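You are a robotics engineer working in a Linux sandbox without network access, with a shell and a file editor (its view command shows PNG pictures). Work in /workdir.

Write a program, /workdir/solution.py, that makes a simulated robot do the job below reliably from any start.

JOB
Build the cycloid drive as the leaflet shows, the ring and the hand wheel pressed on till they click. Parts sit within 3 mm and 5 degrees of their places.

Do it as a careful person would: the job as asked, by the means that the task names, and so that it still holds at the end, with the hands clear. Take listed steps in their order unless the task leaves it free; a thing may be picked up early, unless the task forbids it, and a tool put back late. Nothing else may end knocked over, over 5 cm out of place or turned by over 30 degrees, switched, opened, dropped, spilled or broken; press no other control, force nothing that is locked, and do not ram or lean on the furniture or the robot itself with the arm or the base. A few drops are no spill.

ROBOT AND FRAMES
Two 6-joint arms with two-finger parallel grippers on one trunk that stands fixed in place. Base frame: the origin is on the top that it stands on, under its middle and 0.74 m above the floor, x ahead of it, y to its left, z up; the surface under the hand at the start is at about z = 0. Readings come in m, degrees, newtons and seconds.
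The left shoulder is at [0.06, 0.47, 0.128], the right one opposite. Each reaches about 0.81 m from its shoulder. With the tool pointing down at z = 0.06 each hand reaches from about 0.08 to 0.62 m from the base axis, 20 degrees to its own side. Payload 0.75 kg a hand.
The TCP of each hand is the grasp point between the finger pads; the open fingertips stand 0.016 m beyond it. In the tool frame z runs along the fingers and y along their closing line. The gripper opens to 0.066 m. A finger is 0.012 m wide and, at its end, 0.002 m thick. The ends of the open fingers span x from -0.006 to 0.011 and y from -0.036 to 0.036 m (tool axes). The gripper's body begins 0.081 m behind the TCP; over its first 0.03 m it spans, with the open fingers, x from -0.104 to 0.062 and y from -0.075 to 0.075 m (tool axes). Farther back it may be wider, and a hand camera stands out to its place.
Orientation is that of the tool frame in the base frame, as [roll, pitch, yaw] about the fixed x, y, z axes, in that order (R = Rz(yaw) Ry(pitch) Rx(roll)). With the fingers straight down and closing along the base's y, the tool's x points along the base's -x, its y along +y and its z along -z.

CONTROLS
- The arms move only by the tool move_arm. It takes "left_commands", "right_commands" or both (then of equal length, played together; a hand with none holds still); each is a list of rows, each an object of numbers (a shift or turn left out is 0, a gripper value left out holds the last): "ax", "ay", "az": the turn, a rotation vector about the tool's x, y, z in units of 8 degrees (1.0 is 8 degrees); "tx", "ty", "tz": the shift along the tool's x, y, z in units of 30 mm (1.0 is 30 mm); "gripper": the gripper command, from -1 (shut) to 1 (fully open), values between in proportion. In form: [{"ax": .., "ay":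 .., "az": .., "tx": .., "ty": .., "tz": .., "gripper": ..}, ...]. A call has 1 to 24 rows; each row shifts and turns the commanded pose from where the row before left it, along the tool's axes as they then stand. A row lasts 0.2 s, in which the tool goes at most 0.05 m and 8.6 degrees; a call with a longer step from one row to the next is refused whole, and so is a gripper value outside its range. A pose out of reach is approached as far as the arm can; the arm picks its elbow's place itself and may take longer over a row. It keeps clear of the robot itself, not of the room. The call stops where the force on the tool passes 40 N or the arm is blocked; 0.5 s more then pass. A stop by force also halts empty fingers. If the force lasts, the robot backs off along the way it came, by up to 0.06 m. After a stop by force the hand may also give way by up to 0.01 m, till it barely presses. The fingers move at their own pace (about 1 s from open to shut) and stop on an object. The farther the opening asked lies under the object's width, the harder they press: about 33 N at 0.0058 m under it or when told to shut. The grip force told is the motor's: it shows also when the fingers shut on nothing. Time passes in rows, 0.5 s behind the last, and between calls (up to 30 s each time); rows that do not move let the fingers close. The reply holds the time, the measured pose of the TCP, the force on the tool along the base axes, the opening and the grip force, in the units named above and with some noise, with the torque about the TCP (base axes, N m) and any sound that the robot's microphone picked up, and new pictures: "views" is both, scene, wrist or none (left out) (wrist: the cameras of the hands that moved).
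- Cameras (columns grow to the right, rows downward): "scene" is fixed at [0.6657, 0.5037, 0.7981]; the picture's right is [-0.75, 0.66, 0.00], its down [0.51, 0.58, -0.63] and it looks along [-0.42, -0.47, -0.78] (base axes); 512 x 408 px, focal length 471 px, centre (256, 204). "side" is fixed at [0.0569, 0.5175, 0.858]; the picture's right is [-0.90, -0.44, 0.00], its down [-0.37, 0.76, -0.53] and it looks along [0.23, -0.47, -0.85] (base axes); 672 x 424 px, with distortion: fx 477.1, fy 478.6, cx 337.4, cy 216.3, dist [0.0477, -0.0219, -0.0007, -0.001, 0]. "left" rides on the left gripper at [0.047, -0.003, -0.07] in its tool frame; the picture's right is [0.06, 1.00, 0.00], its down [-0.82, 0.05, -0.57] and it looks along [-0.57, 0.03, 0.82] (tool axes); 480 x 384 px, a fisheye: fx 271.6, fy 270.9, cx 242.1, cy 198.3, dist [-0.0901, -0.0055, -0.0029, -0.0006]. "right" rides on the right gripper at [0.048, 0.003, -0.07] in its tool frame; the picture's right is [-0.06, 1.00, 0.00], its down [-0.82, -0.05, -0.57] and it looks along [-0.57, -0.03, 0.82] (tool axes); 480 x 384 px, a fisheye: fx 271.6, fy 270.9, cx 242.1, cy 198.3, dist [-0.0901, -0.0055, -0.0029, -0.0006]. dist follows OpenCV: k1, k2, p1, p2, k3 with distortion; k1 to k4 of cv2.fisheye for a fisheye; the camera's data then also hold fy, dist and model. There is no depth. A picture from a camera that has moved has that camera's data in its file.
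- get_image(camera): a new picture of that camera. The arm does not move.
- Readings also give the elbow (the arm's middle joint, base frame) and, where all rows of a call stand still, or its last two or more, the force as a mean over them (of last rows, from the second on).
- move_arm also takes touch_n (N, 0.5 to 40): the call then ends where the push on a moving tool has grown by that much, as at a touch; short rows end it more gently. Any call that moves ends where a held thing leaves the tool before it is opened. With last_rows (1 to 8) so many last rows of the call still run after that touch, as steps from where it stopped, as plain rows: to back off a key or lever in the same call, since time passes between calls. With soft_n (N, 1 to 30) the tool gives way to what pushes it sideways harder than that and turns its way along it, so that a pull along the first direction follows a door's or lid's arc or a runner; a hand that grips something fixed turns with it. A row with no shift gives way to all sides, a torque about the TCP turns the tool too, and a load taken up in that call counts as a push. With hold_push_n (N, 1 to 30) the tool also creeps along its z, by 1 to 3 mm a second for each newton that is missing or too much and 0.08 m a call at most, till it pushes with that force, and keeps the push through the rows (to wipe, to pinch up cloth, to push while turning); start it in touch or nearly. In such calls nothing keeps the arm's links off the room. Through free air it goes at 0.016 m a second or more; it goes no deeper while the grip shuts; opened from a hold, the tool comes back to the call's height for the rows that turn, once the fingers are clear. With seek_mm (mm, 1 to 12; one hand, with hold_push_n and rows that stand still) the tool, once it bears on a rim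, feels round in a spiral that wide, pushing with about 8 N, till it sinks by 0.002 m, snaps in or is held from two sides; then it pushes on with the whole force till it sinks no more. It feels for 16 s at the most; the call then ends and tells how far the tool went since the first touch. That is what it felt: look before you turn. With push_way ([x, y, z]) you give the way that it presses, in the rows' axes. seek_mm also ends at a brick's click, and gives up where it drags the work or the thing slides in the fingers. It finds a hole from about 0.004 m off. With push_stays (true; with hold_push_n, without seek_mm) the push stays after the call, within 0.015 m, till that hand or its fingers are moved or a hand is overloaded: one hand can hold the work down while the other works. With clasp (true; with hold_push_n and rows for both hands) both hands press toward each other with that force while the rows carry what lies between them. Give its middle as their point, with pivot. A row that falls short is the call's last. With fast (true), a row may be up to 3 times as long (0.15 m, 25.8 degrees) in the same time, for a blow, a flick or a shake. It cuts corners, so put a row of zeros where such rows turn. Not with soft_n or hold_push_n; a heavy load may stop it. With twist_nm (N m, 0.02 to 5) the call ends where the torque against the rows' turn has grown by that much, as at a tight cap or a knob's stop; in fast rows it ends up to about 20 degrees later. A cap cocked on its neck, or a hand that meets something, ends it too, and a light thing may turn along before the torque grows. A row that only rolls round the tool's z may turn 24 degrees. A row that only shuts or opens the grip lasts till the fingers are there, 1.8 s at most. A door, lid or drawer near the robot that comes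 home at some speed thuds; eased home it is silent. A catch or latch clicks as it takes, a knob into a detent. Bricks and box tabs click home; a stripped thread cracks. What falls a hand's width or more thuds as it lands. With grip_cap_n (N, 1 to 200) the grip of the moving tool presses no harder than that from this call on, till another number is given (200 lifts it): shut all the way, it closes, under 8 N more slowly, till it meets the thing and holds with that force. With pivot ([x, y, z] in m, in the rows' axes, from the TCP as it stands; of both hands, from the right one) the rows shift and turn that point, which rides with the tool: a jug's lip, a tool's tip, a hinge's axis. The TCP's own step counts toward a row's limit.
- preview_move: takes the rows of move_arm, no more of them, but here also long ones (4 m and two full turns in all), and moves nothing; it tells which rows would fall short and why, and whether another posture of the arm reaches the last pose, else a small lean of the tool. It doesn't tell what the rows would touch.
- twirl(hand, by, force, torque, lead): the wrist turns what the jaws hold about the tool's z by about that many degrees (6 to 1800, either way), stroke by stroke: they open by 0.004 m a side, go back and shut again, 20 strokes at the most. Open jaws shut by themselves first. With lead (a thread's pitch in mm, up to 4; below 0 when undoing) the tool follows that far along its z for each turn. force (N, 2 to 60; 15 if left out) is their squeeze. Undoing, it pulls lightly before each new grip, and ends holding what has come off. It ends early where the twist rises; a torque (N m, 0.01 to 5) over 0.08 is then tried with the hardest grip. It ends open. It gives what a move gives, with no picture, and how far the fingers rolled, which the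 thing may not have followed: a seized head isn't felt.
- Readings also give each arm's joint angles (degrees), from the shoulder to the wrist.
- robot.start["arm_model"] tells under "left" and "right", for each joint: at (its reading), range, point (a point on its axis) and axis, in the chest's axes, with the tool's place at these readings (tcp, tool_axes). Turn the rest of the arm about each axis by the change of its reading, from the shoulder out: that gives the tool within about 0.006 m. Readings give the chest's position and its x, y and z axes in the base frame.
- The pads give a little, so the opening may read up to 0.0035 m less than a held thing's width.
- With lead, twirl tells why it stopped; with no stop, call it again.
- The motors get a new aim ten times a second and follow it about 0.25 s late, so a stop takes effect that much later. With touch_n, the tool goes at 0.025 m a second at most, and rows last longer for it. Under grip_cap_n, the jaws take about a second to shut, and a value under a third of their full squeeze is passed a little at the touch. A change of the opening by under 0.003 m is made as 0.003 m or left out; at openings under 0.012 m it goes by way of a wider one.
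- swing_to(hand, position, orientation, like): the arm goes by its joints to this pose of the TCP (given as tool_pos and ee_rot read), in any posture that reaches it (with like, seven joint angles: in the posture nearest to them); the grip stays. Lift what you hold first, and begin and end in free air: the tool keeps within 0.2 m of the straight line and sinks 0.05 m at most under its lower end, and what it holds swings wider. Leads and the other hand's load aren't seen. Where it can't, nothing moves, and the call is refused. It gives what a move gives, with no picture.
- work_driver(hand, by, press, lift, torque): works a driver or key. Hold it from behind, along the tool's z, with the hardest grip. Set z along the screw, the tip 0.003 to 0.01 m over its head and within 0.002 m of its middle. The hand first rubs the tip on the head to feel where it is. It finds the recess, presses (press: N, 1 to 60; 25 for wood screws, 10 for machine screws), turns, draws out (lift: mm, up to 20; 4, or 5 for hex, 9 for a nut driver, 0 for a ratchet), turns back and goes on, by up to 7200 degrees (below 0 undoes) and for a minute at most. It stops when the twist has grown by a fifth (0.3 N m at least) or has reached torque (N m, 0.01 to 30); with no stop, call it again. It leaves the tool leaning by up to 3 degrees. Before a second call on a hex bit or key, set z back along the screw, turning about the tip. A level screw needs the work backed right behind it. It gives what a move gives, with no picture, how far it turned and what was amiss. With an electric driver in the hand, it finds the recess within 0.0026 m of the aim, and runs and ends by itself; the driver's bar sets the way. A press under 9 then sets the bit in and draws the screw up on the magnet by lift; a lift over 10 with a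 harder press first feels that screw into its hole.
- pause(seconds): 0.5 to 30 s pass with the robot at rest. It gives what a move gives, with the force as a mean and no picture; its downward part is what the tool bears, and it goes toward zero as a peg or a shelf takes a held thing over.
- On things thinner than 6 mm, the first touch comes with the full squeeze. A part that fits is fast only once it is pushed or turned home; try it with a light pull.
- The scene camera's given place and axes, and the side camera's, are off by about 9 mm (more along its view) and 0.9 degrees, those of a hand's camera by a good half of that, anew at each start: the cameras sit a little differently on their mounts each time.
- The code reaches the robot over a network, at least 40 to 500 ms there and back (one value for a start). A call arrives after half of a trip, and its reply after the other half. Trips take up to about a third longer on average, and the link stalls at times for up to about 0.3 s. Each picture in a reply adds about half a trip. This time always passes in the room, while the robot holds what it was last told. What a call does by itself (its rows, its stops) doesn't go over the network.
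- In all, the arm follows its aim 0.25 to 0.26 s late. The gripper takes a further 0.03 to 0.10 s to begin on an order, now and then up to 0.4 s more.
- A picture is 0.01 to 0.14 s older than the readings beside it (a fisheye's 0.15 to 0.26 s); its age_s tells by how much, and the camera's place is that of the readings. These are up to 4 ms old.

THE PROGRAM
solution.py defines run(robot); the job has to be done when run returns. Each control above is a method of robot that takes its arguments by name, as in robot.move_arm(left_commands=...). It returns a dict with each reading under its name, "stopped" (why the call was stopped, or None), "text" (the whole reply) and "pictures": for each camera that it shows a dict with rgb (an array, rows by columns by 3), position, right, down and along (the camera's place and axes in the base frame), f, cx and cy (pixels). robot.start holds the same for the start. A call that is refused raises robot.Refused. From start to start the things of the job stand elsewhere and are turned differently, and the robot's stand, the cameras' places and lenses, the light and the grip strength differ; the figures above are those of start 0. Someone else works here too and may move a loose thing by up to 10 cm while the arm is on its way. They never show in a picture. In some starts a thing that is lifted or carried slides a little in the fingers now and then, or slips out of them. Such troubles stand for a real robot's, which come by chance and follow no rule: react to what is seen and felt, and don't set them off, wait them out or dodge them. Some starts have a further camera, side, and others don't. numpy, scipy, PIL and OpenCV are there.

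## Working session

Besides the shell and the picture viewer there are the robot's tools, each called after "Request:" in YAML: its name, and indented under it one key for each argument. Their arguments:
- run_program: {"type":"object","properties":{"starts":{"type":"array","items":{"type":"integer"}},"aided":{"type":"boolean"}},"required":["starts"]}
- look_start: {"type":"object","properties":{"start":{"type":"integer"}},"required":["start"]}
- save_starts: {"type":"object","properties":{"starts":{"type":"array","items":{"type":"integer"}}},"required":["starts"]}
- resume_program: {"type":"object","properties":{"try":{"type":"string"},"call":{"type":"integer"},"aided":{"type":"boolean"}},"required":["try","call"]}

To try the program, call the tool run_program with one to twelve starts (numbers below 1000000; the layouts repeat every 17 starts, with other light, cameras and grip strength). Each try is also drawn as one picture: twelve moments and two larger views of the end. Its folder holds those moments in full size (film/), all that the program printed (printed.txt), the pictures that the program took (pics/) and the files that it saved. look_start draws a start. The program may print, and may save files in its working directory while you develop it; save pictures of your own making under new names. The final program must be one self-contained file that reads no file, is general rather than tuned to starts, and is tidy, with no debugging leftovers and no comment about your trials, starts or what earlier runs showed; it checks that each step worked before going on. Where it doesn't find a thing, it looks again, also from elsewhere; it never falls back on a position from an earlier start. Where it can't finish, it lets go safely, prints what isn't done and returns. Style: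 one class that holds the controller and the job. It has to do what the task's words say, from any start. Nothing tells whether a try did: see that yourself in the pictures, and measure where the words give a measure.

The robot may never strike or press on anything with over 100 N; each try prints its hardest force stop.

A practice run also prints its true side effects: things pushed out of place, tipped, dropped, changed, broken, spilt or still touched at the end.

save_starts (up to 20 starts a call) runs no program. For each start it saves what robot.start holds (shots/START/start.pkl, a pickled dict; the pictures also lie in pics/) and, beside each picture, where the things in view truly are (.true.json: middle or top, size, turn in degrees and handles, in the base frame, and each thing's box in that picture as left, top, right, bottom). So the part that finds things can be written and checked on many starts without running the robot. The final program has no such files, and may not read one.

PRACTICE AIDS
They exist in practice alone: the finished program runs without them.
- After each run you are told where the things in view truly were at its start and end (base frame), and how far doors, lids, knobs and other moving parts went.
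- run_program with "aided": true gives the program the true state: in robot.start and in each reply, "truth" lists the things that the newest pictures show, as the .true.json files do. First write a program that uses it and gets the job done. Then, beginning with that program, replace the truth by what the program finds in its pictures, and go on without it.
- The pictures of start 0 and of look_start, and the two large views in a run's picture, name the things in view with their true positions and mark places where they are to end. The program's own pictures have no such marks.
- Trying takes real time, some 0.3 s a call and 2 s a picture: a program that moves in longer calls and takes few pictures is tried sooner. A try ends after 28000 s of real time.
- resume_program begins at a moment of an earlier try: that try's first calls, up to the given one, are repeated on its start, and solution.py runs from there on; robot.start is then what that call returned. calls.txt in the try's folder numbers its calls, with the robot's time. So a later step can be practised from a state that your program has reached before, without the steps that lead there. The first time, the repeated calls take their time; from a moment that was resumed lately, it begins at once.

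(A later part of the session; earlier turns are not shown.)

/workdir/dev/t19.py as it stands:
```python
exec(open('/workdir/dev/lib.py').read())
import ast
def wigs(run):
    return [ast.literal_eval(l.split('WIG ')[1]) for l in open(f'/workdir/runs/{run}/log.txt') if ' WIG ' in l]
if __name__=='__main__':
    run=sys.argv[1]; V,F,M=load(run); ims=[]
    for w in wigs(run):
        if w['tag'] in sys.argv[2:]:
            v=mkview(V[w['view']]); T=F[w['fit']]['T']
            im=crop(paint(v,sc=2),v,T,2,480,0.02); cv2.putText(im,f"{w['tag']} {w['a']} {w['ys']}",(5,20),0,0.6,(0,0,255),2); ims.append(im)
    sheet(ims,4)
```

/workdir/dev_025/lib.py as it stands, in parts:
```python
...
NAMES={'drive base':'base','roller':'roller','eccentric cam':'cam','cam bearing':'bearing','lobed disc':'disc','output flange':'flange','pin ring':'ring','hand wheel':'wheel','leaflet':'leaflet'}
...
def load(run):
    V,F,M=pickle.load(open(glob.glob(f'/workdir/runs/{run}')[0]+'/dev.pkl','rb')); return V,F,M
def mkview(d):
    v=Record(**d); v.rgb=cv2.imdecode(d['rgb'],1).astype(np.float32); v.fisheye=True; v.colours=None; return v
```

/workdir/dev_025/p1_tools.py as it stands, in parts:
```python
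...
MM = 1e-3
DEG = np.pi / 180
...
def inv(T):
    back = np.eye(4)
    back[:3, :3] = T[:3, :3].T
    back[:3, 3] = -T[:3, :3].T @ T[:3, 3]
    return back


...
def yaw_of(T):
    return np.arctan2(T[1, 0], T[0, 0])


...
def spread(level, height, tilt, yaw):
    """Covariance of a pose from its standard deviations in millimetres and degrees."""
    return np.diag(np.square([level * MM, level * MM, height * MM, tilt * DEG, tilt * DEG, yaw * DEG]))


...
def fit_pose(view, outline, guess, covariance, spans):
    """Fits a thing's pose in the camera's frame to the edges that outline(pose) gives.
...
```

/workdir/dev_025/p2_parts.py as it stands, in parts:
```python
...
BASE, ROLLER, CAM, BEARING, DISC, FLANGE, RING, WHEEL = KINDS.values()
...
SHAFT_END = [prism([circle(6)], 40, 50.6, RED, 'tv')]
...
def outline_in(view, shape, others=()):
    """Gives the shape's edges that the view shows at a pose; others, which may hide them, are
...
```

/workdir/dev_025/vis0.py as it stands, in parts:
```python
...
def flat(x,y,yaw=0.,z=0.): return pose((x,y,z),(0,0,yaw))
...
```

View /workdir/dev/g.png

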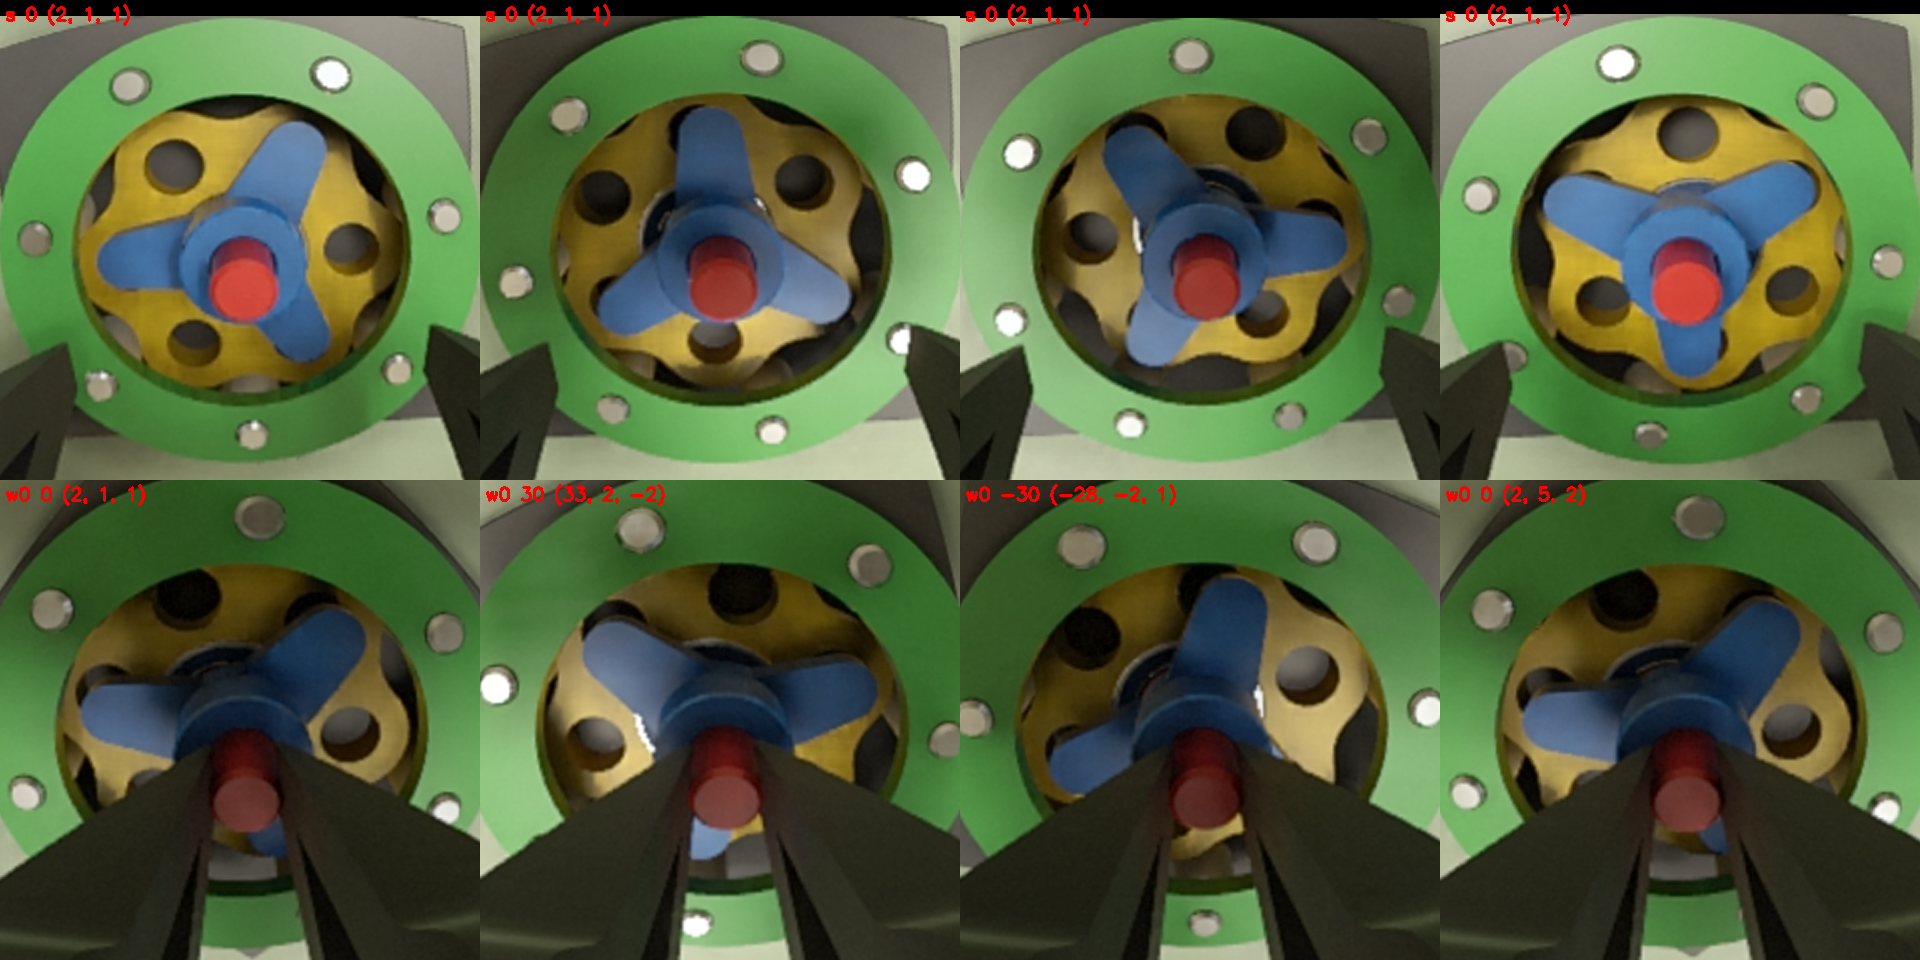

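```bash
cd /workdir; cat > dev/t20.py <<'E'
exec(open('/workdir/dev/t19.py').read().split("if __name__")[0])
def seatof(k): return flat(k.seat[0]*MM,0,0,k.seat[1]*MM)
def fitpart(v,B,kind,shape,guess,others,doubt,spans=(6,4,3,2,2)):
    o=[(k.shape,B@T,False) for k,T in others]+[(BASE.shape,B,False)]
    f=fit_pose(v,outline_in(v,shape,o),B@guess,doubt,spans)
    return f,(inv(B)@f.T if f else None)
def analyse(v,B,a=0):
    fr,R=fitpart(v,B,RING,RING.shape,seatof(RING),[(FLANGE,seatof(FLANGE))],spread(.5,.5,.3,1))
    fl,FL=fitpart(v,B,FLANGE,FLANGE.shape,seatof(FLANGE),[(RING,seatof(RING))],spread(.6,.5,.3,6))
    g=flat(3.5*MM*np.cos(a*DEG),3.5*MM*np.sin(a*DEG),-a/6*DEG,10*MM)
    fd,D=fitpart(v,B,DISC,DISC.shape,g,[(RING,seatof(RING)),(FLANGE,FL if FL is not None else seatof(FLANGE))],spread(1,.1,.1,5),(7,5,3,2,2,2))
    fs,S=fitpart(v,B,CAM,SHAFT_END,flat(),[],spread(1,.05,.05,.1))
    return Record(fr=fr,R=R,fl=fl,FL=FL,fd=fd,D=D,fs=fs,S=S)
if __name__=='__main__':
  out={}
  for run in sys.argv[1:]:
    V,F,M=load(run); print(run); out[run]=[]
    for w in wigs(run):
        v=mkview(V[w['view']]); B=F[w['fit']]['T']; r=analyse(v,B,w['a'])
        xy=lambda T:'(%5.2f %5.2f)'%tuple(T[:2,3]*1e3) if T is not None else None
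        tr={NAMES.get(t['name']):t for t in V[w['view']]['truth']}
        print(w['tag'],'%4d'%w['a'],w['ys'],'disc',xy(r.D),'yaw %.1f ang %.1f sh %.2f'%(yaw_of(r.D)/DEG,np.arctan2(r.D[1,3],r.D[0,3])/DEG,r.fd.share),'ring',xy(r.R),'shaft',xy(r.S),'fl',xy(r.FL),'%.1f'%(yaw_of(r.FL)/DEG))
        out[run].append(dict(w,D=r.D,R=r.R,S=r.S,FL=r.FL))
  pickle.dump(out,open('/workdir/dev/t20.pkl','wb'))
E
python3 dev/t20.py 032_start147 032_start207; python3 - <<'E'
exec(open('/workdir/dev/lib.py').read())
V,F,M=load('032_start147'); print(V[200]['truth'])
E
```

```text
032_start147
s    0 (2, 1, 1) disc ( 3.21 -0.43) yaw 0.7 ang -7.7 sh 0.94 ring ( 0.02 -0.05) shaft ( 0.31 -0.23) fl ( 0.55 -0.07) 0.9
s    0 (2, 1, 1) disc ( 3.25 -0.37) yaw 0.8 ang -6.4 sh 0.82 ring ( 0.10 -0.03) shaft ( 0.21  0.10) fl ( 0.39 -0.17) 1.0
s    0 (2, 1, 1) disc ( 3.13 -0.49) yaw 0.8 ang -8.8 sh 0.83 ring ( 0.12 -0.10) shaft (-0.08 -0.22) fl ( 0.32 -0.08) 1.0
s    0 (2, 1, 1) disc ( 3.22 -0.73) yaw 0.6 ang -12.8 sh 0.90 ring ( 0.06 -0.05) shaft ( 0.10 -0.88) fl ( 0.43 -0.28) 0.9
w0    0 (2, 1, 1) disc ( 3.00 -0.28) yaw 0.8 ang -5.4 sh 0.73 ring ( 0.11 -0.13) shaft None fl ( 0.27 -0.10) 0.8
w0   30 (33, 2, -2) disc ( 2.90  1.31) yaw -1.4 ang 24.3 sh 0.66 ring ( 0.00 -0.23) shaft None fl ( 0.65 -0.09) 2.1
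w0  -30 (-28, -2, 1) disc ( 3.09 -1.31) yaw 1.1 ang -23.0 sh 0.65 ring ( 0.00 -0.02) shaft None fl ( 0.60  0.15) -2.9
w0    0 (2, 5, 2) disc ( 2.88 -0.37) yaw 2.4 ang -7.4 sh 0.72 ring ( 0.12 -0.11) shaft None fl ( 0.04 -0.47) 5.4
w0s    0 (2, 5, 2) disc ( 3.20 -0.54) yaw 2.2 ang -9.5 sh 0.95 ring ( 0.06 -0.07) shaft ( 0.32 -0.16) fl ( 0.28 -0.53) 5.2
w0s    0 (2, 5, 2) disc ( 3.20 -0.49) yaw 2.2 ang -8.6 sh 0.81 ring ( 0.13 -0.07) shaft ( 0.11 -0.01) fl ( 0.20 -0.61) 5.4
w0s    0 (2, 5, 2) disc ( 3.03 -0.58) yaw 2.2 ang -10.9 sh 0.88 ring ( 0.10 -0.12) shaft (-0.27 -0.24) fl ( 0.11 -0.54) 5.4
w0s    0 (2, 5, 2) disc ( 3.13 -0.87) yaw 2.1 ang -15.5 sh 0.88 ring ( 0.11 -0.11) shaft ( 0.04 -0.87) fl ( 0.17 -0.71) 5.3
w1    0 (2, 5, 2) disc ( 3.06 -0.22) yaw 2.3 ang -4.1 sh 0.72 ring ( 0.14 -0.09) shaft None fl ( 0.51 -0.07) 5.3
w1  -30 (-28, -2, 1) disc ( 2.95 -1.13) yaw 0.8 ang -21.0 sh 0.67 ring ( 0.01 -0.00) shaft None fl ( 0.37  0.42) -2.9
w1  -60 (-58, 2, 6) disc ( 2.12 -2.55) yaw 5.7 ang -50.2 sh 0.71 ring ( 0.04 -0.07) shaft None fl ( 0.22  0.08) 3.1
w1   60 (62, -4, -6) disc ( 1.79  2.52) yaw -6.2 ang 54.7 sh 0.63 ring ( 0.10 -0.19) shaft None fl ( 0.02 -0.29) -2.7
w1    0 (2, -8, -5) disc ( 2.86  1.00) yaw -5.1 ang 19.3 sh 0.73 ring ( 0.01  0.00) shaft None fl ( 0.13  0.79) -7.9
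w1s    0 (2, -8, -5) disc ( 3.22  0.69) yaw -5.2 ang 12.2 sh 0.92 ring ( 0.03 -0.16) shaft ( 0.35  0.28) fl ( 0.37  0.68) -7.6
w1s    0 (2, -8, -5) disc ( 3.09  0.89) yaw -5.2 ang 16.0 sh 0.75 ring ( 0.03 -0.06) shaft (-0.05  0.43) fl ( 0.11  0.63) -7.8
w1s    0 (2, -8, -5) disc ( 2.94  0.69) yaw -5.2 ang 13.3 sh 0.81 ring ( 0.06 -0.18) shaft (-0.38  0.18) fl (-0.07  0.76) -7.6
w1s    0 (2, -8, -5) disc ( 3.11  0.51) yaw -5.2 ang 9.3 sh 0.87 ring ( 0.16 -0.05) shaft ( 0.06 -0.34) fl ( 0.14  0.35) -7.7
w2    0 (2, -7, -5) disc ( 2.89  0.96) yaw -5.0 ang 18.3 sh 0.71 ring ( 0.07 -0.04) shaft None fl (-0.08  0.41) -7.1
w2  -25 (-23, -5, -2) disc ( 3.05 -0.25) yaw -1.7 ang -4.7 sh 0.66 ring ( 0.04  0.02) shaft None fl ( 0.29  0.26) -4.5
w2    0 (2, 2, -1) disc ( 2.72 -0.00) yaw -1.0 ang -0.0 sh 0.68 ring ( 0.16 -0.11) shaft None fl ( 0.02  0.08) 2.5
w2s    0 (2, 2, -1) disc ( 3.06 -0.25) yaw -1.2 ang -4.7 sh 0.94 ring (-0.03 -0.15) shaft ( 0.24  0.09) fl ( 0.28 -0.05) 2.1
w2s    0 (2, 2, -1) disc ( 2.99 -0.08) yaw -1.1 ang -1.6 sh 0.78 ring ( 0.08 -0.06) shaft ( 0.00  0.26) fl ( 0.14 -0.08) 2.4
w2s    0 (2, 2, -1) disc ( 2.87 -0.23) yaw -1.1 ang -4.6 sh 0.89 ring ( 0.12 -0.16) shaft (-0.20  0.09) fl (-0.12  0.07) 2.3
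w2s    0 (2, 2, -1) disc ( 3.04 -0.46) yaw -1.2 ang -8.5 sh 0.90 ring ( 0.15 -0.05) shaft ( 0.02 -0.44) fl ( 0.22 -0.14) 2.4
w3    0 (2, 2, -1) disc ( 2.74  0.02) yaw -1.0 ang 0.5 sh 0.69 ring ( 0.06 -0.05) shaft None fl ( 0.06  0.13) 2.2
w3   25 (27, 2, -1) disc ( 2.78  1.03) yaw -0.5 ang 20.3 sh 0.63 ring ( 0.00 -0.11) shaft None fl ( 0.10  0.06) 2.4
w3    0 (2, -4, -1) disc ( 2.62  0.92) yaw -0.7 ang 19.4 sh 0.70 ring ( 0.13 -0.11) shaft None fl ( 0.25  0.70) -4.4
w3s    0 (3, -4, -1) disc ( 3.11  0.62) yaw -0.9 ang 11.2 sh 0.91 ring ( 0.03 -0.21) shaft ( 0.40  0.11) fl ( 0.54  0.44) -3.9
w3s    0 (3, -4, -1) disc ( 3.00  0.83) yaw -0.8 ang 15.5 sh 0.74 ring ( 0.08 -0.09) shaft (-0.06  0.53) fl ( 0.21  0.39) -4.0
w3s    0 (3, -4, -1) disc ( 2.87  0.73) yaw -0.9 ang 14.4 sh 0.82 ring ( 0.06 -0.14) shaft (-0.27  0.20) fl ( 0.05  0.60) -3.9
w3s    0 (3, -4, -1) disc ( 3.00  0.49) yaw -0.9 ang 9.3 sh 0.87 ring ( 0.18 -0.03) shaft (-0.02 -0.39) fl ( 0.28  0.07) -4.0
w4    0 (3, -4, -1) disc ( 2.72  0.92) yaw -0.7 ang 18.7 sh 0.75 ring ( 0.14 -0.09) shaft None fl ( 0.22  0.46) -3.9
w4  -15 (-12, -5, -2) disc ( 2.81  0.25) yaw -1.3 ang 5.1 sh 0.76 ring ( 0.18  0.03) shaft None fl ( 0.37  0.31) -4.9
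w4    0 (3, 2, -2) disc ( 2.67  0.11) yaw -1.3 ang 2.4 sh 0.74 ring ( 0.11 -0.11) shaft None fl ( 0.14  0.06) 2.3
w4s    0 (3, 2, -2) disc ( 3.03 -0.10) yaw -1.4 ang -1.8 sh 0.93 ring ( 0.04 -0.12) shaft ( 0.29  0.10) fl ( 0.42 -0.07) 2.1
w4s    0 (3, 2, -2) disc ( 2.91  0.00) yaw -1.4 ang 0.0 sh 0.82 ring ( 0.05 -0.09) shaft (-0.14  0.36) fl ( 0.24 -0.14) 2.5
w4s    0 (3, 2, -2) disc ( 2.83 -0.09) yaw -1.4 ang -1.8 sh 0.89 ring ( 0.14 -0.13) shaft (-0.29  0.15) fl ( 0.18 -0.01) 2.4
w4s    0 (3, 2, -2) disc ( 2.93 -0.38) yaw -1.6 ang -7.3 sh 0.90 ring ( 0.12 -0.10) shaft ( 0.01 -0.55) fl ( 0.27 -0.32) 2.3
w5    0 (3, 2, -2) disc ( 2.65  0.16) yaw -1.3 ang 3.4 sh 0.67 ring ( 0.09 -0.09) shaft None fl ( 0.04 -0.07) 1.8
w5   15 (18, 3, -1) disc ( 2.86  0.78) yaw -0.7 ang 15.4 sh 0.66 ring ( 0.03  0.00) shaft None fl ( 0.27  0.26) 2.5
w5    0 (3, -4, -1) disc ( 2.66  0.79) yaw -0.7 ang 16.5 sh 0.74 ring ( 0.15 -0.10) shaft None fl ( 0.06  0.71) -4.0
w5s    0 (3, -4, -1) disc ( 3.06  0.54) yaw -0.9 ang 10.0 sh 0.92 ring ( 0.03 -0.14) shaft ( 0.26  0.17) fl ( 0.18  0.51) -3.6
w5s    0 (3, -4, -1) disc ( 2.99  0.68) yaw -0.9 ang 12.9 sh 0.72 ring ( 0.06 -0.06) shaft (-0.08  0.54) fl ( 0.05  0.48) -3.7
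w5s    0 (3, -4, -1) disc ( 2.87  0.53) yaw -0.9 ang 10.5 sh 0.84 ring ( 0.10 -0.14) shaft (-0.31  0.22) fl (-0.18  0.67) -3.5
w5s    0 (3, -4, -1) disc ( 2.98  0.28) yaw -0.9 ang 5.4 sh 0.89 ring ( 0.15 -0.08) shaft (-0.01 -0.37) fl ( 0.08  0.38) -3.7
032_start207
s    0 (0, 0, 0) disc ( 3.92  0.45) yaw -0.1 ang 6.5 sh 0.81 ring ( 0.03  0.07) shaft ( 0.29  0.22) fl ( 0.12  0.35) 0.3
s    0 (0, 0, 0) disc ( 3.81  0.64) yaw 0.0 ang 9.6 sh 0.90 ring ( 0.01 -0.09) shaft (-0.02  0.55) fl (-0.03  0.33) 0.1
s    0 (0, 0, 0) disc ( 3.64  0.50) yaw 0.1 ang 7.8 sh 0.84 ring ( 0.00  0.02) shaft (-0.31  0.17) fl (-0.20  0.22) 0.4
s    0 (0, 0, 0) disc ( 3.68  0.35) yaw -0.1 ang 5.5 sh 0.70 ring (-0.04  0.17) shaft ( 0.02 -0.25) fl (-0.19 -0.09) 0.1
w0    0 (-1, 0, 0) disc ( 3.93  0.60) yaw -0.0 ang 8.7 sh 0.79 ring ( 0.00  0.01) shaft None fl ( 0.12  0.36) 0.4
w0   30 (29, 3, 0) disc ( 2.92  1.29) yaw 0.0 ang 23.8 sh 0.89 ring ( 0.00 -0.00) shaft None fl ( 0.55  0.47) 2.2
w0  -30 (-31, -4, -1) disc ( 2.99 -0.70) yaw -0.5 ang -13.2 sh 0.79 ring ( 0.01  0.07) shaft None fl ( 0.34  0.31) -4.0
w0    0 (-1, 3, 0) disc ( 3.15 -0.53) yaw 0.3 ang -9.6 sh 0.79 ring (-0.03 -0.00) shaft None fl ( 0.24  0.02) 4.0
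w0s    0 (-1, 3, 0) disc ( 3.12 -0.70) yaw 0.3 ang -12.5 sh 0.80 ring ( 0.01  0.07) shaft ( 0.01 -0.01) fl ( 0.14  0.02) 3.5
w0s    0 (-1, 3, 0) disc ( 3.07 -0.41) yaw 0.5 ang -7.6 sh 0.91 ring ( 0.05 -0.01) shaft (-0.13  0.35) fl ( 0.07 -0.01) 3.4
w0s    0 (-1, 3, 0) disc ( 2.75 -0.54) yaw 0.5 ang -11.1 sh 0.84 ring (-0.05  0.14) shaft (-0.70 -0.05) fl (-0.25 -0.06) 3.5
w0s    0 (-1, 3, 0) disc ( 2.99 -0.72) yaw 0.3 ang -13.6 sh 0.82 ring ( 0.08  0.16) shaft (-0.10 -0.43) fl ( 0.04 -0.23) 3.2
w1    0 (-1, 3, 0) disc ( 3.11 -0.49) yaw 0.3 ang -8.9 sh 0.82 ring (-0.10 -0.00) shaft None fl ( 0.37 -0.14) 3.8
w1  -30 (-31, -3, 0) disc ( 3.00 -0.96) yaw 0.1 ang -17.8 sh 0.78 ring ( 0.03  0.06) shaft None fl ( 0.21  0.10) -2.9
w1  -60 (-61, 1, 5) disc ( 2.26 -2.23) yaw 4.8 ang -44.6 sh 0.85 ring ( 0.06  0.06) shaft None fl ( 0.90  0.23) 0.3
w1   60 (59, -3, -5) disc ( 1.96  2.50) yaw -5.2 ang 51.9 sh 0.92 ring ( 0.00  0.13) shaft None fl (-0.08  0.40) -3.4
w1    0 (-1, -6, -4) disc ( 3.49  0.60) yaw -3.7 ang 9.7 sh 0.79 ring ( 0.05  0.06) shaft None fl ( 0.67  0.29) -5.7
w1s    0 (-1, -6, -4) disc ( 3.50  0.48) yaw -3.7 ang 7.8 sh 0.81 ring ( 0.01  0.15) shaft ( 0.48  0.03) fl ( 0.61  0.38) -5.8
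w1s    0 (-1, -6, -4) disc ( 3.30  0.63) yaw -3.6 ang 10.8 sh 0.92 ring (-0.08 -0.04) shaft ( 0.18  0.26) fl ( 0.34  0.36) -5.9
w1s    0 (-1, -6, -4) disc ( 3.19  0.63) yaw -3.6 ang 11.2 sh 0.82 ring ( 0.10  0.23) shaft (-0.18 -0.06) fl ( 0.26  0.34) -5.7
w1s    0 (-1, -6, -4) disc ( 3.25  0.30) yaw -3.7 ang 5.3 sh 0.75 ring (-0.10  0.07) shaft ( 0.15 -0.45) fl ( 0.21 -0.14) -6.0
w2    0 (-1, -6, -4) disc ( 3.48  0.53) yaw -3.6 ang 8.7 sh 0.79 ring (-0.03  0.05) shaft None fl ( 0.57  0.37) -5.4
w2  -25 (-26, -4, -1) disc ( 3.22 -0.58) yaw -0.7 ang -10.3 sh 0.79 ring (-0.01  0.10) shaft None fl ( 0.55  0.20) -4.2
w2    0 (-1, 3, 0) disc ( 3.31 -0.39) yaw 0.3 ang -6.7 sh 0.79 ring (-0.00  0.05) shaft None fl ( 0.31  0.19) 4.0
w2s    0 (-1, 3, 0) disc ( 3.22 -0.57) yaw 0.4 ang -10.1 sh 0.82 ring (-0.03  0.09) shaft (-0.08  0.05) fl ( 0.13 -0.04) 3.3
w2s    0 (-1, 3, 0) disc ( 3.24 -0.30) yaw 0.5 ang -5.2 sh 0.90 ring ( 0.07  0.03) shaft (-0.14  0.49) fl ( 0.15 -0.02) 3.2
w2s    0 (-1, 3, 0) disc ( 3.05 -0.52) yaw 0.5 ang -9.6 sh 0.83 ring ( 0.09  0.07) shaft (-0.52  0.01) fl (-0.17 -0.08) 3.4
w2s    0 (-1, 3, 0) disc ( 3.18 -0.65) yaw 0.3 ang -11.6 sh 0.76 ring ( 0.13  0.12) shaft (-0.02 -0.29) fl ( 0.09 -0.41) 3.1
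w3    0 (-1, 3, 0) disc ( 3.27 -0.36) yaw 0.4 ang -6.3 sh 0.82 ring (-0.08  0.00) shaft None fl ( 0.42 -0.16) 3.9
w3   25 (24, 4, 0) disc ( 3.06  1.14) yaw 0.3 ang 20.4 sh 0.88 ring ( 0.05  0.04) shaft None fl ( 0.27  0.45) 3.5
w3    0 (-1, -2, 0) disc ( 3.11  0.70) yaw -0.1 ang 12.7 sh 0.83 ring ( 0.01 -0.02) shaft None fl ( 0.27  0.09) -1.6
w3s    0 (-1, -2, 0) disc ( 3.00  0.58) yaw -0.1 ang 11.0 sh 0.82 ring (-0.04  0.09) shaft (-0.11  0.02) fl ( 0.19  0.07) -1.9
w3s    0 (-1, -2, 0) disc ( 3.03  0.77) yaw 0.1 ang 14.3 sh 0.92 ring ( 0.10 -0.02) shaft (-0.17  0.48) fl ( 0.13  0.02) -2.1
w3s    0 (-1, -2, 0) disc ( 2.85  0.64) yaw 0.0 ang 12.5 sh 0.86 ring ( 0.03  0.07) shaft (-0.49 -0.09) fl (-0.02 -0.03) -2.0
w3s    0 (-1, -2, 0) disc ( 2.93  0.41) yaw -0.1 ang 8.1 sh 0.75 ring ( 0.07  0.14) shaft (-0.07 -0.55) fl ( 0.05 -0.28) -2.2
w4    0 (-1, -2, 0) disc ( 3.08  0.68) yaw -0.1 ang 12.4 sh 0.83 ring ( 0.02  0.04) shaft None fl ( 0.17  0.25) -1.5
w4  -15 (-16, -4, -1) disc ( 2.98 -0.08) yaw -0.7 ang -1.6 sh 0.78 ring ( 0.01  0.04) shaft None fl ( 0.26  0.11) -3.3
w4    0 (-1, 4, 0) disc ( 2.85  0.15) yaw -0.2 ang 2.9 sh 0.81 ring (-0.01  0.09) shaft None fl ( 0.19  0.26) 5.1
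w4s    0 (-1, 4, 0) disc ( 2.88  0.08) yaw -0.2 ang 1.6 sh 0.83 ring ( 0.04  0.15) shaft ( 0.18  0.08) fl ( 0.29 -0.00) 4.2
w4s    0 (-1, 4, 0) disc ( 2.78  0.29) yaw -0.1 ang 5.9 sh 0.93 ring ( 0.05  0.06) shaft (-0.07  0.41) fl ( 0.19  0.02) 4.3
w4s    0 (-1, 4, 0) disc ( 2.62  0.12) yaw -0.0 ang 2.7 sh 0.85 ring ( 0.01  0.12) shaft (-0.48 -0.03) fl (-0.10 -0.05) 4.4
w4s    0 (-1, 4, 0) disc ( 2.70 -0.12) yaw -0.2 ang -2.6 sh 0.77 ring ( 0.00 -0.00) shaft (-0.13 -0.41) fl ( 0.10 -0.40) 4.2
w5    0 (-1, 4, 0) disc ( 2.87  0.14) yaw -0.2 ang 2.9 sh 0.82 ring (-0.04  0.08) shaft None fl ( 0.19  0.21) 4.6
w5   15 (14, 5, 0) disc ( 3.01  0.50) yaw 0.0 ang 9.5 sh 0.85 ring ( 0.10  0.08) shaft None fl ( 0.45  0.07) 4.6
w5    0 (-1, -3, 0) disc ( 2.97  0.45) yaw 0.1 ang 8.5 sh 0.81 ring ( 0.04  0.08) shaft None fl ( 0.43  0.57) -2.2
w5s    0 (0, -3, 0) disc ( 2.89  0.30) yaw 0.0 ang 6.0 sh 0.80 ring (-0.03  0.07) shaft (-0.01  0.23) fl ( 0.34  0.34) -2.4
w5s    0 (0, -3, 0) disc ( 2.91  0.55) yaw 0.2 ang 10.6 sh 0.93 ring ( 0.09  0.12) shaft (-0.12  0.64) fl ( 0.28  0.37) -2.6
w5s    0 (0, -3, 0) disc ( 2.64  0.38) yaw 0.2 ang 8.2 sh 0.84 ring (-0.04  0.07) shaft (-0.42  0.17) fl (-0.01  0.25) -2.4
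w5s    0 (0, -3, 0) disc ( 2.84  0.17) yaw 0.1 ang 3.4 sh 0.74 ring ( 0.08  0.03) shaft (-0.12 -0.07) fl ( 0.16 -0.07) -2.6
[{'name': 'drive base', 'centre': [0.358, -0.166, 0.018], 'size': [0.124, 0.124, 0.036], 'yaw': -79.0, 'tilt': 0, 'foot_top_z': [0.0, 0.036]}, {'name': 'roller', 'centre': [0.366, -0.21, 0.019], 'size': [0.016, 0.016, 0.018], 'yaw': -108.0, 'tilt': 0, 'foot_top_z': [0.01, 0.028]}, {'name': 'roller', 'centre': [0.312, -0.164, 0.019], 'size': [0.016, 0.016, 0.018], 'yaw': -70.0, 'tilt': 0, 'foot_top_z': [0.01, 0.028]}, {'name': 'roller', 'centre': [0.399, -0.147, 0.019], 'size': [0.016, 0.016, 0.018], 'yaw': 41.0, 'tilt': 0, 'foot_top_z': [0.01, 0.028]}, {'name': 'roller', 'centre': [0.331, -0.129, 0.019], 'size': [0.016, 0.016, 0.018], 'yaw': 28.0, 'tilt': 0, 'foot_top_z': [0.01, 0.028]}, {'name': 'roller', 'centre': [0.328, -0.2, 0.019], 'size': [0.016, 0.016, 0.018], 'yaw': -141.0, 'tilt': 0, 'foot_top_z': [0.01, 0.028]}, {'name': 'roller', 'centre': [0.369, -0.122, 0.019], 'size': [0.016, 0.016, 0.018], 'yaw': -57.0, 'tilt': 0, 'foot_top_z': [0.01, 0.028]}, {'name': 'roller', 'centre': [0.398, -0.187, 0.019], 'size': [0.016, 0.016, 0.018], 'yaw': 160.0, 'tilt': 0, 'foot_top_z': [0.01, 0.028]}, {'name': 'eccentric cam', 'centre': [0.361, -0.167, 0.032], 'size': [0.019, 0.019, 0.042], 'yaw': -17.0, 'tilt': 0, 'foot_top_z': [0.011, 0.053]}, {'name': 'cam bearing', 'centre': [0.361, -0.167, 0.015], 'size': [0.032, 0.032, 0.01], 'yaw': -40.0, 'tilt': 0, 'foot_top_z': [0.01, 0.02]}, {'name': 'lobed disc', 'centre': [0.361, -0.167, 0.015], 'size': [0.073, 0.08, 0.01], 'yaw': -85.0, 'tilt': 0, 'foot_top_z': [0.01, 0.02]}, {'name': 'output flange', 'centre': [0.352, -0.167, 0.025], 'size': [0.059, 0.053, 0.027], 'yaw': -83.0, 'tilt': 0, 'foot_top_z': [0.012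, 0.039]}, {'name': 'pin ring', 'centre': [0.358, -0.166, 0.031], 'size': [0.108, 0.108, 0.006], 'yaw': 178.0, 'tilt': 0, 'foot_top_z': [0.028, 0.034]}, {'name': 'hand wheel', 'centre': [0.12, -0.283, 0.009], 'size': [0.039, 0.039, 0.018], 'yaw': 104.0, 'tilt': 0, 'foot_top_z': [0.0, 0.018]}, {'name': 'disc rest', 'centre': [0.259, -0.244, 0.005], 'size': [0.056, 0.036, 0.009], 'yaw': -68.0, 'tilt': 0, 'foot_top_z': [0.0, 0.009]}, {'name': 'leaflet', 'centre': [0.575, -0.103, 0.133], 'size': [0.42, 0.193, 0.265], 'yaw': -93.0, 'tilt': 0, 'foot_top_z': [0.0, 0.265]}]
```

```bash
cd /workdir; cat dev/drift.py; for n in 019 020 021 022 023 024; do echo $n; python3 dev/drift.py $n 2>&1 | cut -c1-200; done; python3 dev/t20.py 032_start147 032_start150 032_start155 032_start207 | grep -v '^w.s\|^s ' | awk 'NR>19 && NR<58' | cut -c1-110
```

```text
import re,glob,sys
for run in sorted(glob.glob(f'runs/{sys.argv[1]}_start*')):
    L=open(run+'/log.txt').read(); out=[]; by=None
    for l in L.split('\n'):
        m=re.search(r'base TRUE \[[^]]*\] yaw (\S+)',l)
        if m: by=float(m.group(1))
        w=lambda y:'%+d'%((float(y)-by+180)%360-180)
        m=re.search(r'DONE (\w+) (\S*).* cam TRUE \[[^]]*\] yaw (\S+)',l)
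        if m and m.group(1)!='roller': out.append('%s%s%s'%(m.group(1)[:2].upper(),'*'*(m.group(2)=='True'),w(m.group(3))))
        m=re.search(r'CAMTURN (\S+) TRUE \[[^]]*\] yaw (\S+)',l)
        if m: out.append('(est %s true %s)'%(m.group(1),w(m.group(2))))
        m=re.search(r'lower (flange|wheel).*TRUE \[[^]]*\] yaw (\S+)',l)
        if m: out.append(m.group(1)[0]+w(m.group(2)))
    print(run[-3:],' '.join(out))
019
102 CA-2 BE-3 DI-1 (est -2.3 true -1) (est 0.3 true +2) f+2 FL+1 RI+0 RI*+1 w+0 WH+0 WH*+0
103 CA+1 BE+1 DI+1 (est 1.1 true +1) f+0 FL+0 RI+0 RI*+0 w+0 WH+0 WH*+1
105 CA+0 BE+5 DI-10 (est -7.0 true -10) (est -1.7 true -3) (est 0.1 true -1) f-1 FL-3 RI-3 RI*-3 w-2 w-2 WH-2 WH*-2
108 
113 CA-3 BE+3 DI+5 (est 5.3 true +5) (est 0.4 true -1) f+0 FL+2 RI+2 RI*+2 w+2 WH+2 WH*+2
114 CA+8 BE+7 DI-18 (est -17.0 true -18) (est -1.6 true -1) (est -0.4 true +0) f+1 f+1 f+1 f+1 f+0 FL-2 RI-2 RI*-2 w-2 w-2 w-2 w-2 w-2 WH-2 WH*-2
115 CA+0 BE+3 DI-4 (est -5.5 true -4) (est 0.9 true +1) f+1 f+1 f+1 f+1 f+1 f+1 f+1 FL+0 RI+0 RI*+0 w+0 w+0 WH+0 WH*+0
116 CA+2 BE-4 DI+1 (est -0.4 true +1) f+1 FL+1 RI+1 RI*+1 w+0 WH+0 WH*+1
117 CA-3 BE-6 DI-8 (est -7.2 true -8) (est -0.9 true -1) f-1 f-2 FL-1 RI-1 RI*-1 w-1 w-1 w-1 w-1 w+1 w+1 w+2 w+2 w+3 w+3 w+1 w+1 w+8 w+7 w+8 w+8 w+9 w+9 w+8 w+9 WH+9 WH*+9
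118 CA+1 BE+0 DI+5 (est 5.3 true +5) (est 3.2 true +1) (est -0.6 true -2) f-2 f-2 f-2 FL-1 RI-1 RI*-1 w-2 WH-2 WH*-2
121 
123 CA+0 BE+1 DI+2 (est 3.1 true +2) (est 0.8 true -1) f-1 f-1 f-1 FL-1 RI-1 RI*-1 w-1 WH-1 WH*+0
020
121 
021
125 CA-4 BE-6 (est -6.5 true -6) (est -2.1 true -1) (est 0.4 true +1) DI+1 f+1 f-2 f-2 FL-3 RI*-2
126 CA+0 BE+11 (est 8.0 true +10) (est 1.8 true +2) (est -0.1 true +1) DI+1 f+1 FL+1 RI*+1 w+1 WH*+1
127 CA-4 BE+4 (est 2.4 true +2) (est 0.1 true +0) DI+0
128 CA+3 BE-2
129 
130 CA+6 BE+0 (est 1.2 true +1) DI+1 f+2 FL+2 RI*+2
131 CA+3 BE+2 (est 3.9 true +3) (est 0.0 true -1) DI-1 f-1 FL-1 RI*-1 w-1 w-1 w+0 w-1 w-1 w-1 w-1 w-1 WH*-2
132 CA+2 BE+3 (est 1.5 true +3) (est 2.2 true +2) (est 3.4 true +1) DI-2 f-2 FL-2 RI*-2 w-2 WH*-2
022
133 CA-2 BE-5 (est -6.0 true -6) (est -2.1 true +0) (est -0.3 true +1) DI+1 f+1 FL+1 RI*+1 w+2 WH*+2
134 CA-3 BE-7 (est -7.0 true -7) (est 0.3 true +0) DI+0 f+0 f+0 f+0 FL+1 RI*+1 w+1 w+1 w+1 WH*+1
135 CA+1 BE+1 (est -5.5 true -7) (est -1.4 true -2) DI-1 f-1 f-1 f-1 FL-3 RI*-3 w-3 w-3 w-3 w-4 w-4 w-4 w-5 WH*-4
136 CA+2 BE+2 (est -4.2 true -5) (est -2.4 true -2) (est 0.1 true +0) DI+0 f+0 FL+1 RI*+1 w+2 w+2 w+2 w+3 w+3 w+3 WH*+3
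137 CA+0 BE-5 (est -6.2 true -6) (est -0.5 true +0) DI+0 f+0 FL+0 RI*+0 w-1 w-2 w-2 WH*-1
138 CA+1 BE+9 (est 8.6 true +10) (est 2.9 true +1) (est -2.2 true -3) DI-1 f-2 FL-2 RI*-2 w-2 w-2 w-2 w-2 w-2 w-2 WH*-6
139 CA-4 BE+2 (est -10.5 true -11) (est -0.2 true -1) DI-1 f-2 FL-3 RI*-3 w-3 WH*-4
140 CA+0 BE+5 (est 4.1 true +6) (est 1.5 true +2) DI+2 f+2 FL+4 RI*+4 w+4 w+4 w+4 w+4 w+4 w+5 w+6 w+7 WH*+8
141 CA-2 BE-6 (est -0.7 true -3) DI-3 f-1 FL-3 RI*-3 w-3 WH*-3
142 CA-1 BE-12 (est -6.6 true -8) (est -2.1 true -2) (est -0.6 true +0) DI+0 f+0 f+0 f+0 FL-1 RI*-1 w-1 WH*-1
143 CA-14 BE-12 (est -6.4 true -7) (est -1.8 true +0) (est 0.3 true +2) DI+2 f+2 f+2 f+3 FL+3 RI*+3 w+4 WH*+3
144 CA-5 BE-4 (est -9.6 true -9) (est -0.4 true +0) DI+0 f+0 FL+0 RI*+0 w+0 WH*+0
023
134 CA-6 BE+6 (est -1.6 true +0) (est -0.1 true +1) DI+1 f+1 f+2 f+3 f+3 f+3 f+3 f+3 FL+3 RI*+2 w+2 w+2 w+2 w+3 w+3 w+3 w+4 w+3 w+4 w+5 w+5 w+5 w+5 w+6 w+6 w+6 WH*+6
135 CA+11 BE-15 (est 4.3 true +1) (est 0.5 true -3) DI-2 f-2 f-2 f-2 f-2 f-2 f-5 f-4 f-4 FL-5 RI*-4 w-5 w-4 w-4 w-2 w-1 w-2 w-6 w-7 w-7 w-7 w-7 w-8 w-9 w-8 w-9 w-10 w-10 w-11 w-11 WH*-11
136 CA+3 BE-11 (est -13.0 true -13) (est -0.9 true +0) DI+0 f+0 f-1 f-2 f-2 f-2 f-2 f-3 FL-6 RI*-6 w-5 w-6 w-7 w-8 w-8 w-8 w-8 w-8 w-10 w-10 w-10 w-10 w-10 w-11 w-11 WH*-11
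138 CA+6 BE-12 (est -0.8 true -1) DI-1 f-1 f+0 f+0 f-2 f-4 f-4 f-4 f-4 f-3 f-4 FL-6 RI*-6 w-6 w-6 w-6 w-6 w-6 w-6 w-7 w-7 w-7 w-6 w-6 w-8 w-8 w-9 w-9 w-9 w-9 w-9 WH*-11
140 CA-1 BE-10 (est -4.7 true -5) (est -1.9 true -1) (est 0.8 true +1) DI+1 f+1 f+0 f+0 f+0 f+0 f+0 f+0 FL+1 RI*+1 w+1 w+1 w+1 w+1 w+2 w+2 w-2 w-2 w-2 w-2 w-3 w-4 w-5 w-5 w-5 w-3 w-3 w-3 w-4 WH*-4
141 CA-5 BE-9 (est 2.3 true +0) (est -0.3 true -2) DI-2 f-2 f-1 f-2 f-2 f-2 f-3 f-3 f-3 f-3 FL-3 RI*-3 w-4 w-5 w-5 w-5 w-5 w-5 w-5 w-6 w-6 w-6 w-8 w-8 w-8 w-8 w-8 w-8 w-9 w-9 w-9 WH*-9
143 CA-2 BE-10 (est 8.6 true +9)
144 CA-8 BE-23
024
145 CA+2 BE+0 (est 5.5 true +7) (est 1.1 true +2) DI+2 f+2 FL+1 RI*+1 w+1 WH*+2
146 CA-2 BE-1 (est -8.7 true -8) (est -0.5 true +0) DI+0 f-1 FL-2 RI*-2 w-3 w-3 WH*-4
147 CA+0 BE+3 (est 8.0 true +9) (est 0.9 true +0) DI+0 f+0 FL+3 RI*+3 w+3 WH*+3
148 CA+1 BE-2 (est -12.2 true -14) (est -2.5 true -2) (est -0.2 true +0) DI+0 f+0 FL-1 RI*-1 w-2 WH*-2
149 CA+1 BE+8 (est 4.7 true +6) (est 1.0 true +1) DI+1 f+1 FL+0 RI*-1 w-1 w-1 w-1 WH*-1
150 CA+4 BE+5 (est 5.2 true +6) (est -0.0 true +1) DI+1 f+1 FL+3 RI*+3 w+4 WH*+4
151 CA-3 BE-7 (est -5.2 true -7) (est -1.3 true -2) (est 0.3 true -1) DI-1 f+0 FL+0 RI*+0 w+0 WH*+0
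152 CA-2 BE-4 (est -2.3 true -3) (est 0.7 true -1) DI-1 f-1 FL-1 RI*-1 w-1 WH*-1
153 CA+4 BE+9 (est -3.5 true -3) (est -0.5 true +0) DI+0 f+0 f+0 FL-1 RI*-1 w-1 WH*-1
154 CA-2 BE-2 (est 3.4 true +2) (est 0.3 true -1) DI-1 f-1 FL-1 RI*-1 w-1 w-1 WH*-1
155 CA+2 BE+6 (est 9.4 true +8) (est 1.1 true -1) (est -0.7 true -2) DI-2 f-3 FL-3 RI*-3 w-3 WH*-3
156 CA-5 BE-6 (est -0.1 true -4) DI-4 f-3 FL-2 RI*-2 w-3 w-3 w-3 w-3 w-3 w-4 w-5 w-5 w-5 WH*-5
w5    0 (3, 2, -2) disc ( 2.65  0.16) yaw -1.3 ang 3.4 sh 0.67 ring ( 0.09 -0.09) shaft None fl ( 0.04 -0.07) 
w5   15 (18, 3, -1) disc ( 2.86  0.78) yaw -0.7 ang 15.4 sh 0.66 ring ( 0.03  0.00) shaft None fl ( 0.27  0.26
w5    0 (3, -4, -1) disc ( 2.66  0.79) yaw -0.7 ang 16.5 sh 0.74 ring ( 0.15 -0.10) shaft None fl ( 0.06  0.71
032_start150
w0    0 (-2, 3, 0) disc ( 3.79 -0.42) yaw 0.5 ang -6.3 sh 0.79 ring (-0.07  0.03) shaft None fl ( 0.29 -0.24) 
w0   30 (28, 4, 0) disc ( 3.18  1.11) yaw 0.1 ang 19.3 sh 0.75 ring (-0.07  0.07) shaft None fl ( 0.65  0.49) 
w0  -30 (-32, -3, 1) disc ( 3.09 -1.40) yaw 1.0 ang -24.3 sh 0.83 ring (-0.02  0.03) shaft None fl ( 0.68 -0.2
w0    0 (-1, 6, 2) disc ( 3.27 -0.22) yaw 2.7 ang -3.8 sh 0.77 ring (-0.06  0.04) shaft None fl ( 0.77 -0.04) 
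w1    0 (-2, 6, 2) disc ( 3.26 -0.21) yaw 2.6 ang -3.6 sh 0.78 ring (-0.07  0.05) shaft None fl ( 0.28  0.03) 
w1  -30 (-32, -2, 1) disc ( 2.97 -1.57) yaw 1.6 ang -27.8 sh 0.83 ring (-0.06  0.01) shaft None fl ( 0.54 -0.3
w1  -60 (-62, 3, 6) disc ( 1.88 -2.85) yaw 6.5 ang -56.6 sh 0.80 ring (-0.04  0.08) shaft None fl ( 0.14 -0.01
w1   60 (58, -4, -6) disc ( 1.83  2.60) yaw -5.8 ang 55.0 sh 0.84 ring (-0.07  0.05) shaft None fl (-0.52  0.8
w1    0 (-1, -6, -3) disc ( 3.42  0.32) yaw -3.3 ang 5.3 sh 0.76 ring (-0.08  0.08) shaft None fl ( 0.82  0.30
w2    0 (-1, -5, -3) disc ( 3.40  0.25) yaw -3.2 ang 4.2 sh 0.73 ring (-0.07  0.05) shaft None fl ( 0.45  0.11
w2  -25 (-26, -3, 0) disc ( 3.19 -1.05) yaw 0.2 ang -18.2 sh 0.83 ring (-0.07  0.04) shaft None fl ( 0.45 -0.2
w2    0 (-1, 3, 0) disc ( 3.22 -0.76) yaw 0.3 ang -13.3 sh 0.80 ring (-0.07  0.03) shaft None fl (-0.01 -0.60)
w3    0 (-3, 1, 0) disc ( 3.29 -0.60) yaw 0.4 ang -10.4 sh 0.75 ring (-0.06  0.02) shaft None fl (-0.35  0.41)
w3   25 (22, 6, 1) disc ( 3.20  0.54) yaw 1.7 ang 9.6 sh 0.75 ring (-0.16  0.04) shaft None fl ( 0.27 -0.14) 1
w3    0 (-3, -2, 0) disc ( 3.26  0.23) yaw 0.6 ang 4.0 sh 0.75 ring (-0.06  0.02) shaft None fl ( 0.28 -0.16) 
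w4    0 (-3, -2, 0) disc ( 3.28  0.21) yaw 0.6 ang 3.7 sh 0.79 ring (-0.08  0.04) shaft None fl ( 0.43 -0.03) 
w4  -15 (-18, -3, 0) disc ( 3.40 -0.49) yaw 0.2 ang -8.2 sh 0.78 ring (-0.04  0.03) shaft None fl ( 0.63  0.07
w4    0 (-3, 4, 0) disc ( 3.34 -0.33) yaw 0.6 ang -5.6 sh 0.75 ring (-0.05  0.03) shaft None fl ( 0.41 -0.11) 
w5    0 (-3, 3, 0) disc ( 3.27 -0.34) yaw 0.6 ang -5.9 sh 0.78 ring (-0.10  0.04) shaft None fl (-0.07 -0.10) 
w5   15 (12, 5, 1) disc ( 3.43  0.14) yaw 1.0 ang 2.3 sh 0.76 ring (-0.07  0.05) shaft None fl ( 0.58 -0.03) 4
w5    0 (-3, 0, 1) disc ( 3.39  0.32) yaw 1.0 ang 5.4 sh 0.81 ring (-0.10  0.04) shaft None fl ( 0.11 -0.26) 0
032_start155
w0    0 (3, -4, -4) disc ( 3.73  0.37) yaw -3.6 ang 5.7 sh 0.88 ring (-0.02 -0.21) shaft None fl ( 0.35  0.14)
w0   30 (32, 0, -3) disc ( 3.17  1.28) yaw -3.3 ang 22.0 sh 0.84 ring (-0.01 -0.14) shaft None fl ( 0.61  0.16
w0  -30 (-27, -3, -1) disc ( 3.35 -1.02) yaw -0.7 ang -17.0 sh 0.84 ring (-0.06 -0.05) shaft None fl ( 0.50  0
w0    0 (3, 3, 0) disc ( 3.49 -0.60) yaw 0.3 ang -9.7 sh 0.85 ring (-0.01 -0.14) shaft None fl ( 0.56 -0.42) 2
w1    0 (3, 3, 0) disc ( 3.62 -0.53) yaw 0.3 ang -8.4 sh 0.83 ring (-0.03 -0.18) shaft None fl ( 0.56 -0.03) 1
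w1  -30 (-27, -3, 0) disc ( 3.26 -1.04) yaw -0.1 ang -17.8 sh 0.84 ring (-0.12 -0.04) shaft None fl ( 0.27 -0.
w1  -60 (-57, 1, 4) disc ( 2.30 -2.39) yaw 4.1 ang -46.1 sh 0.90 ring (-0.08 -0.01) shaft None fl ( 0.48 -0.16
w1   60 (62, -3, -6) disc ( 2.13  2.76) yaw -6.1 ang 52.4 sh 0.85 ring ( 0.03 -0.18) shaft None fl ( 0.62  0.6
w1    0 (3, -9, -6) disc ( 3.51  0.84) yaw -5.7 ang 13.5 sh 0.84 ring (-0.04 -0.17) shaft None fl ( 0.44  0.51
w2    0 (3, -9, -6) disc ( 3.54  0.71) yaw -5.8 ang 11.4 sh 0.81 ring (-0.02 -0.22) shaft None fl ( 0.53  0.50
w2  -25 (-22, -4, -1) disc ( 3.37 -0.73) yaw -1.4 ang -12.1 sh 0.81 ring (-0.06 -0.03) shaft None fl ( 0.36 -0
w2    0 (3, 2, -1) disc ( 3.61 -0.29) yaw -0.7 ang -4.6 sh 0.84 ring (-0.00 -0.14) shaft None fl ( 0.57 -0.11)
```

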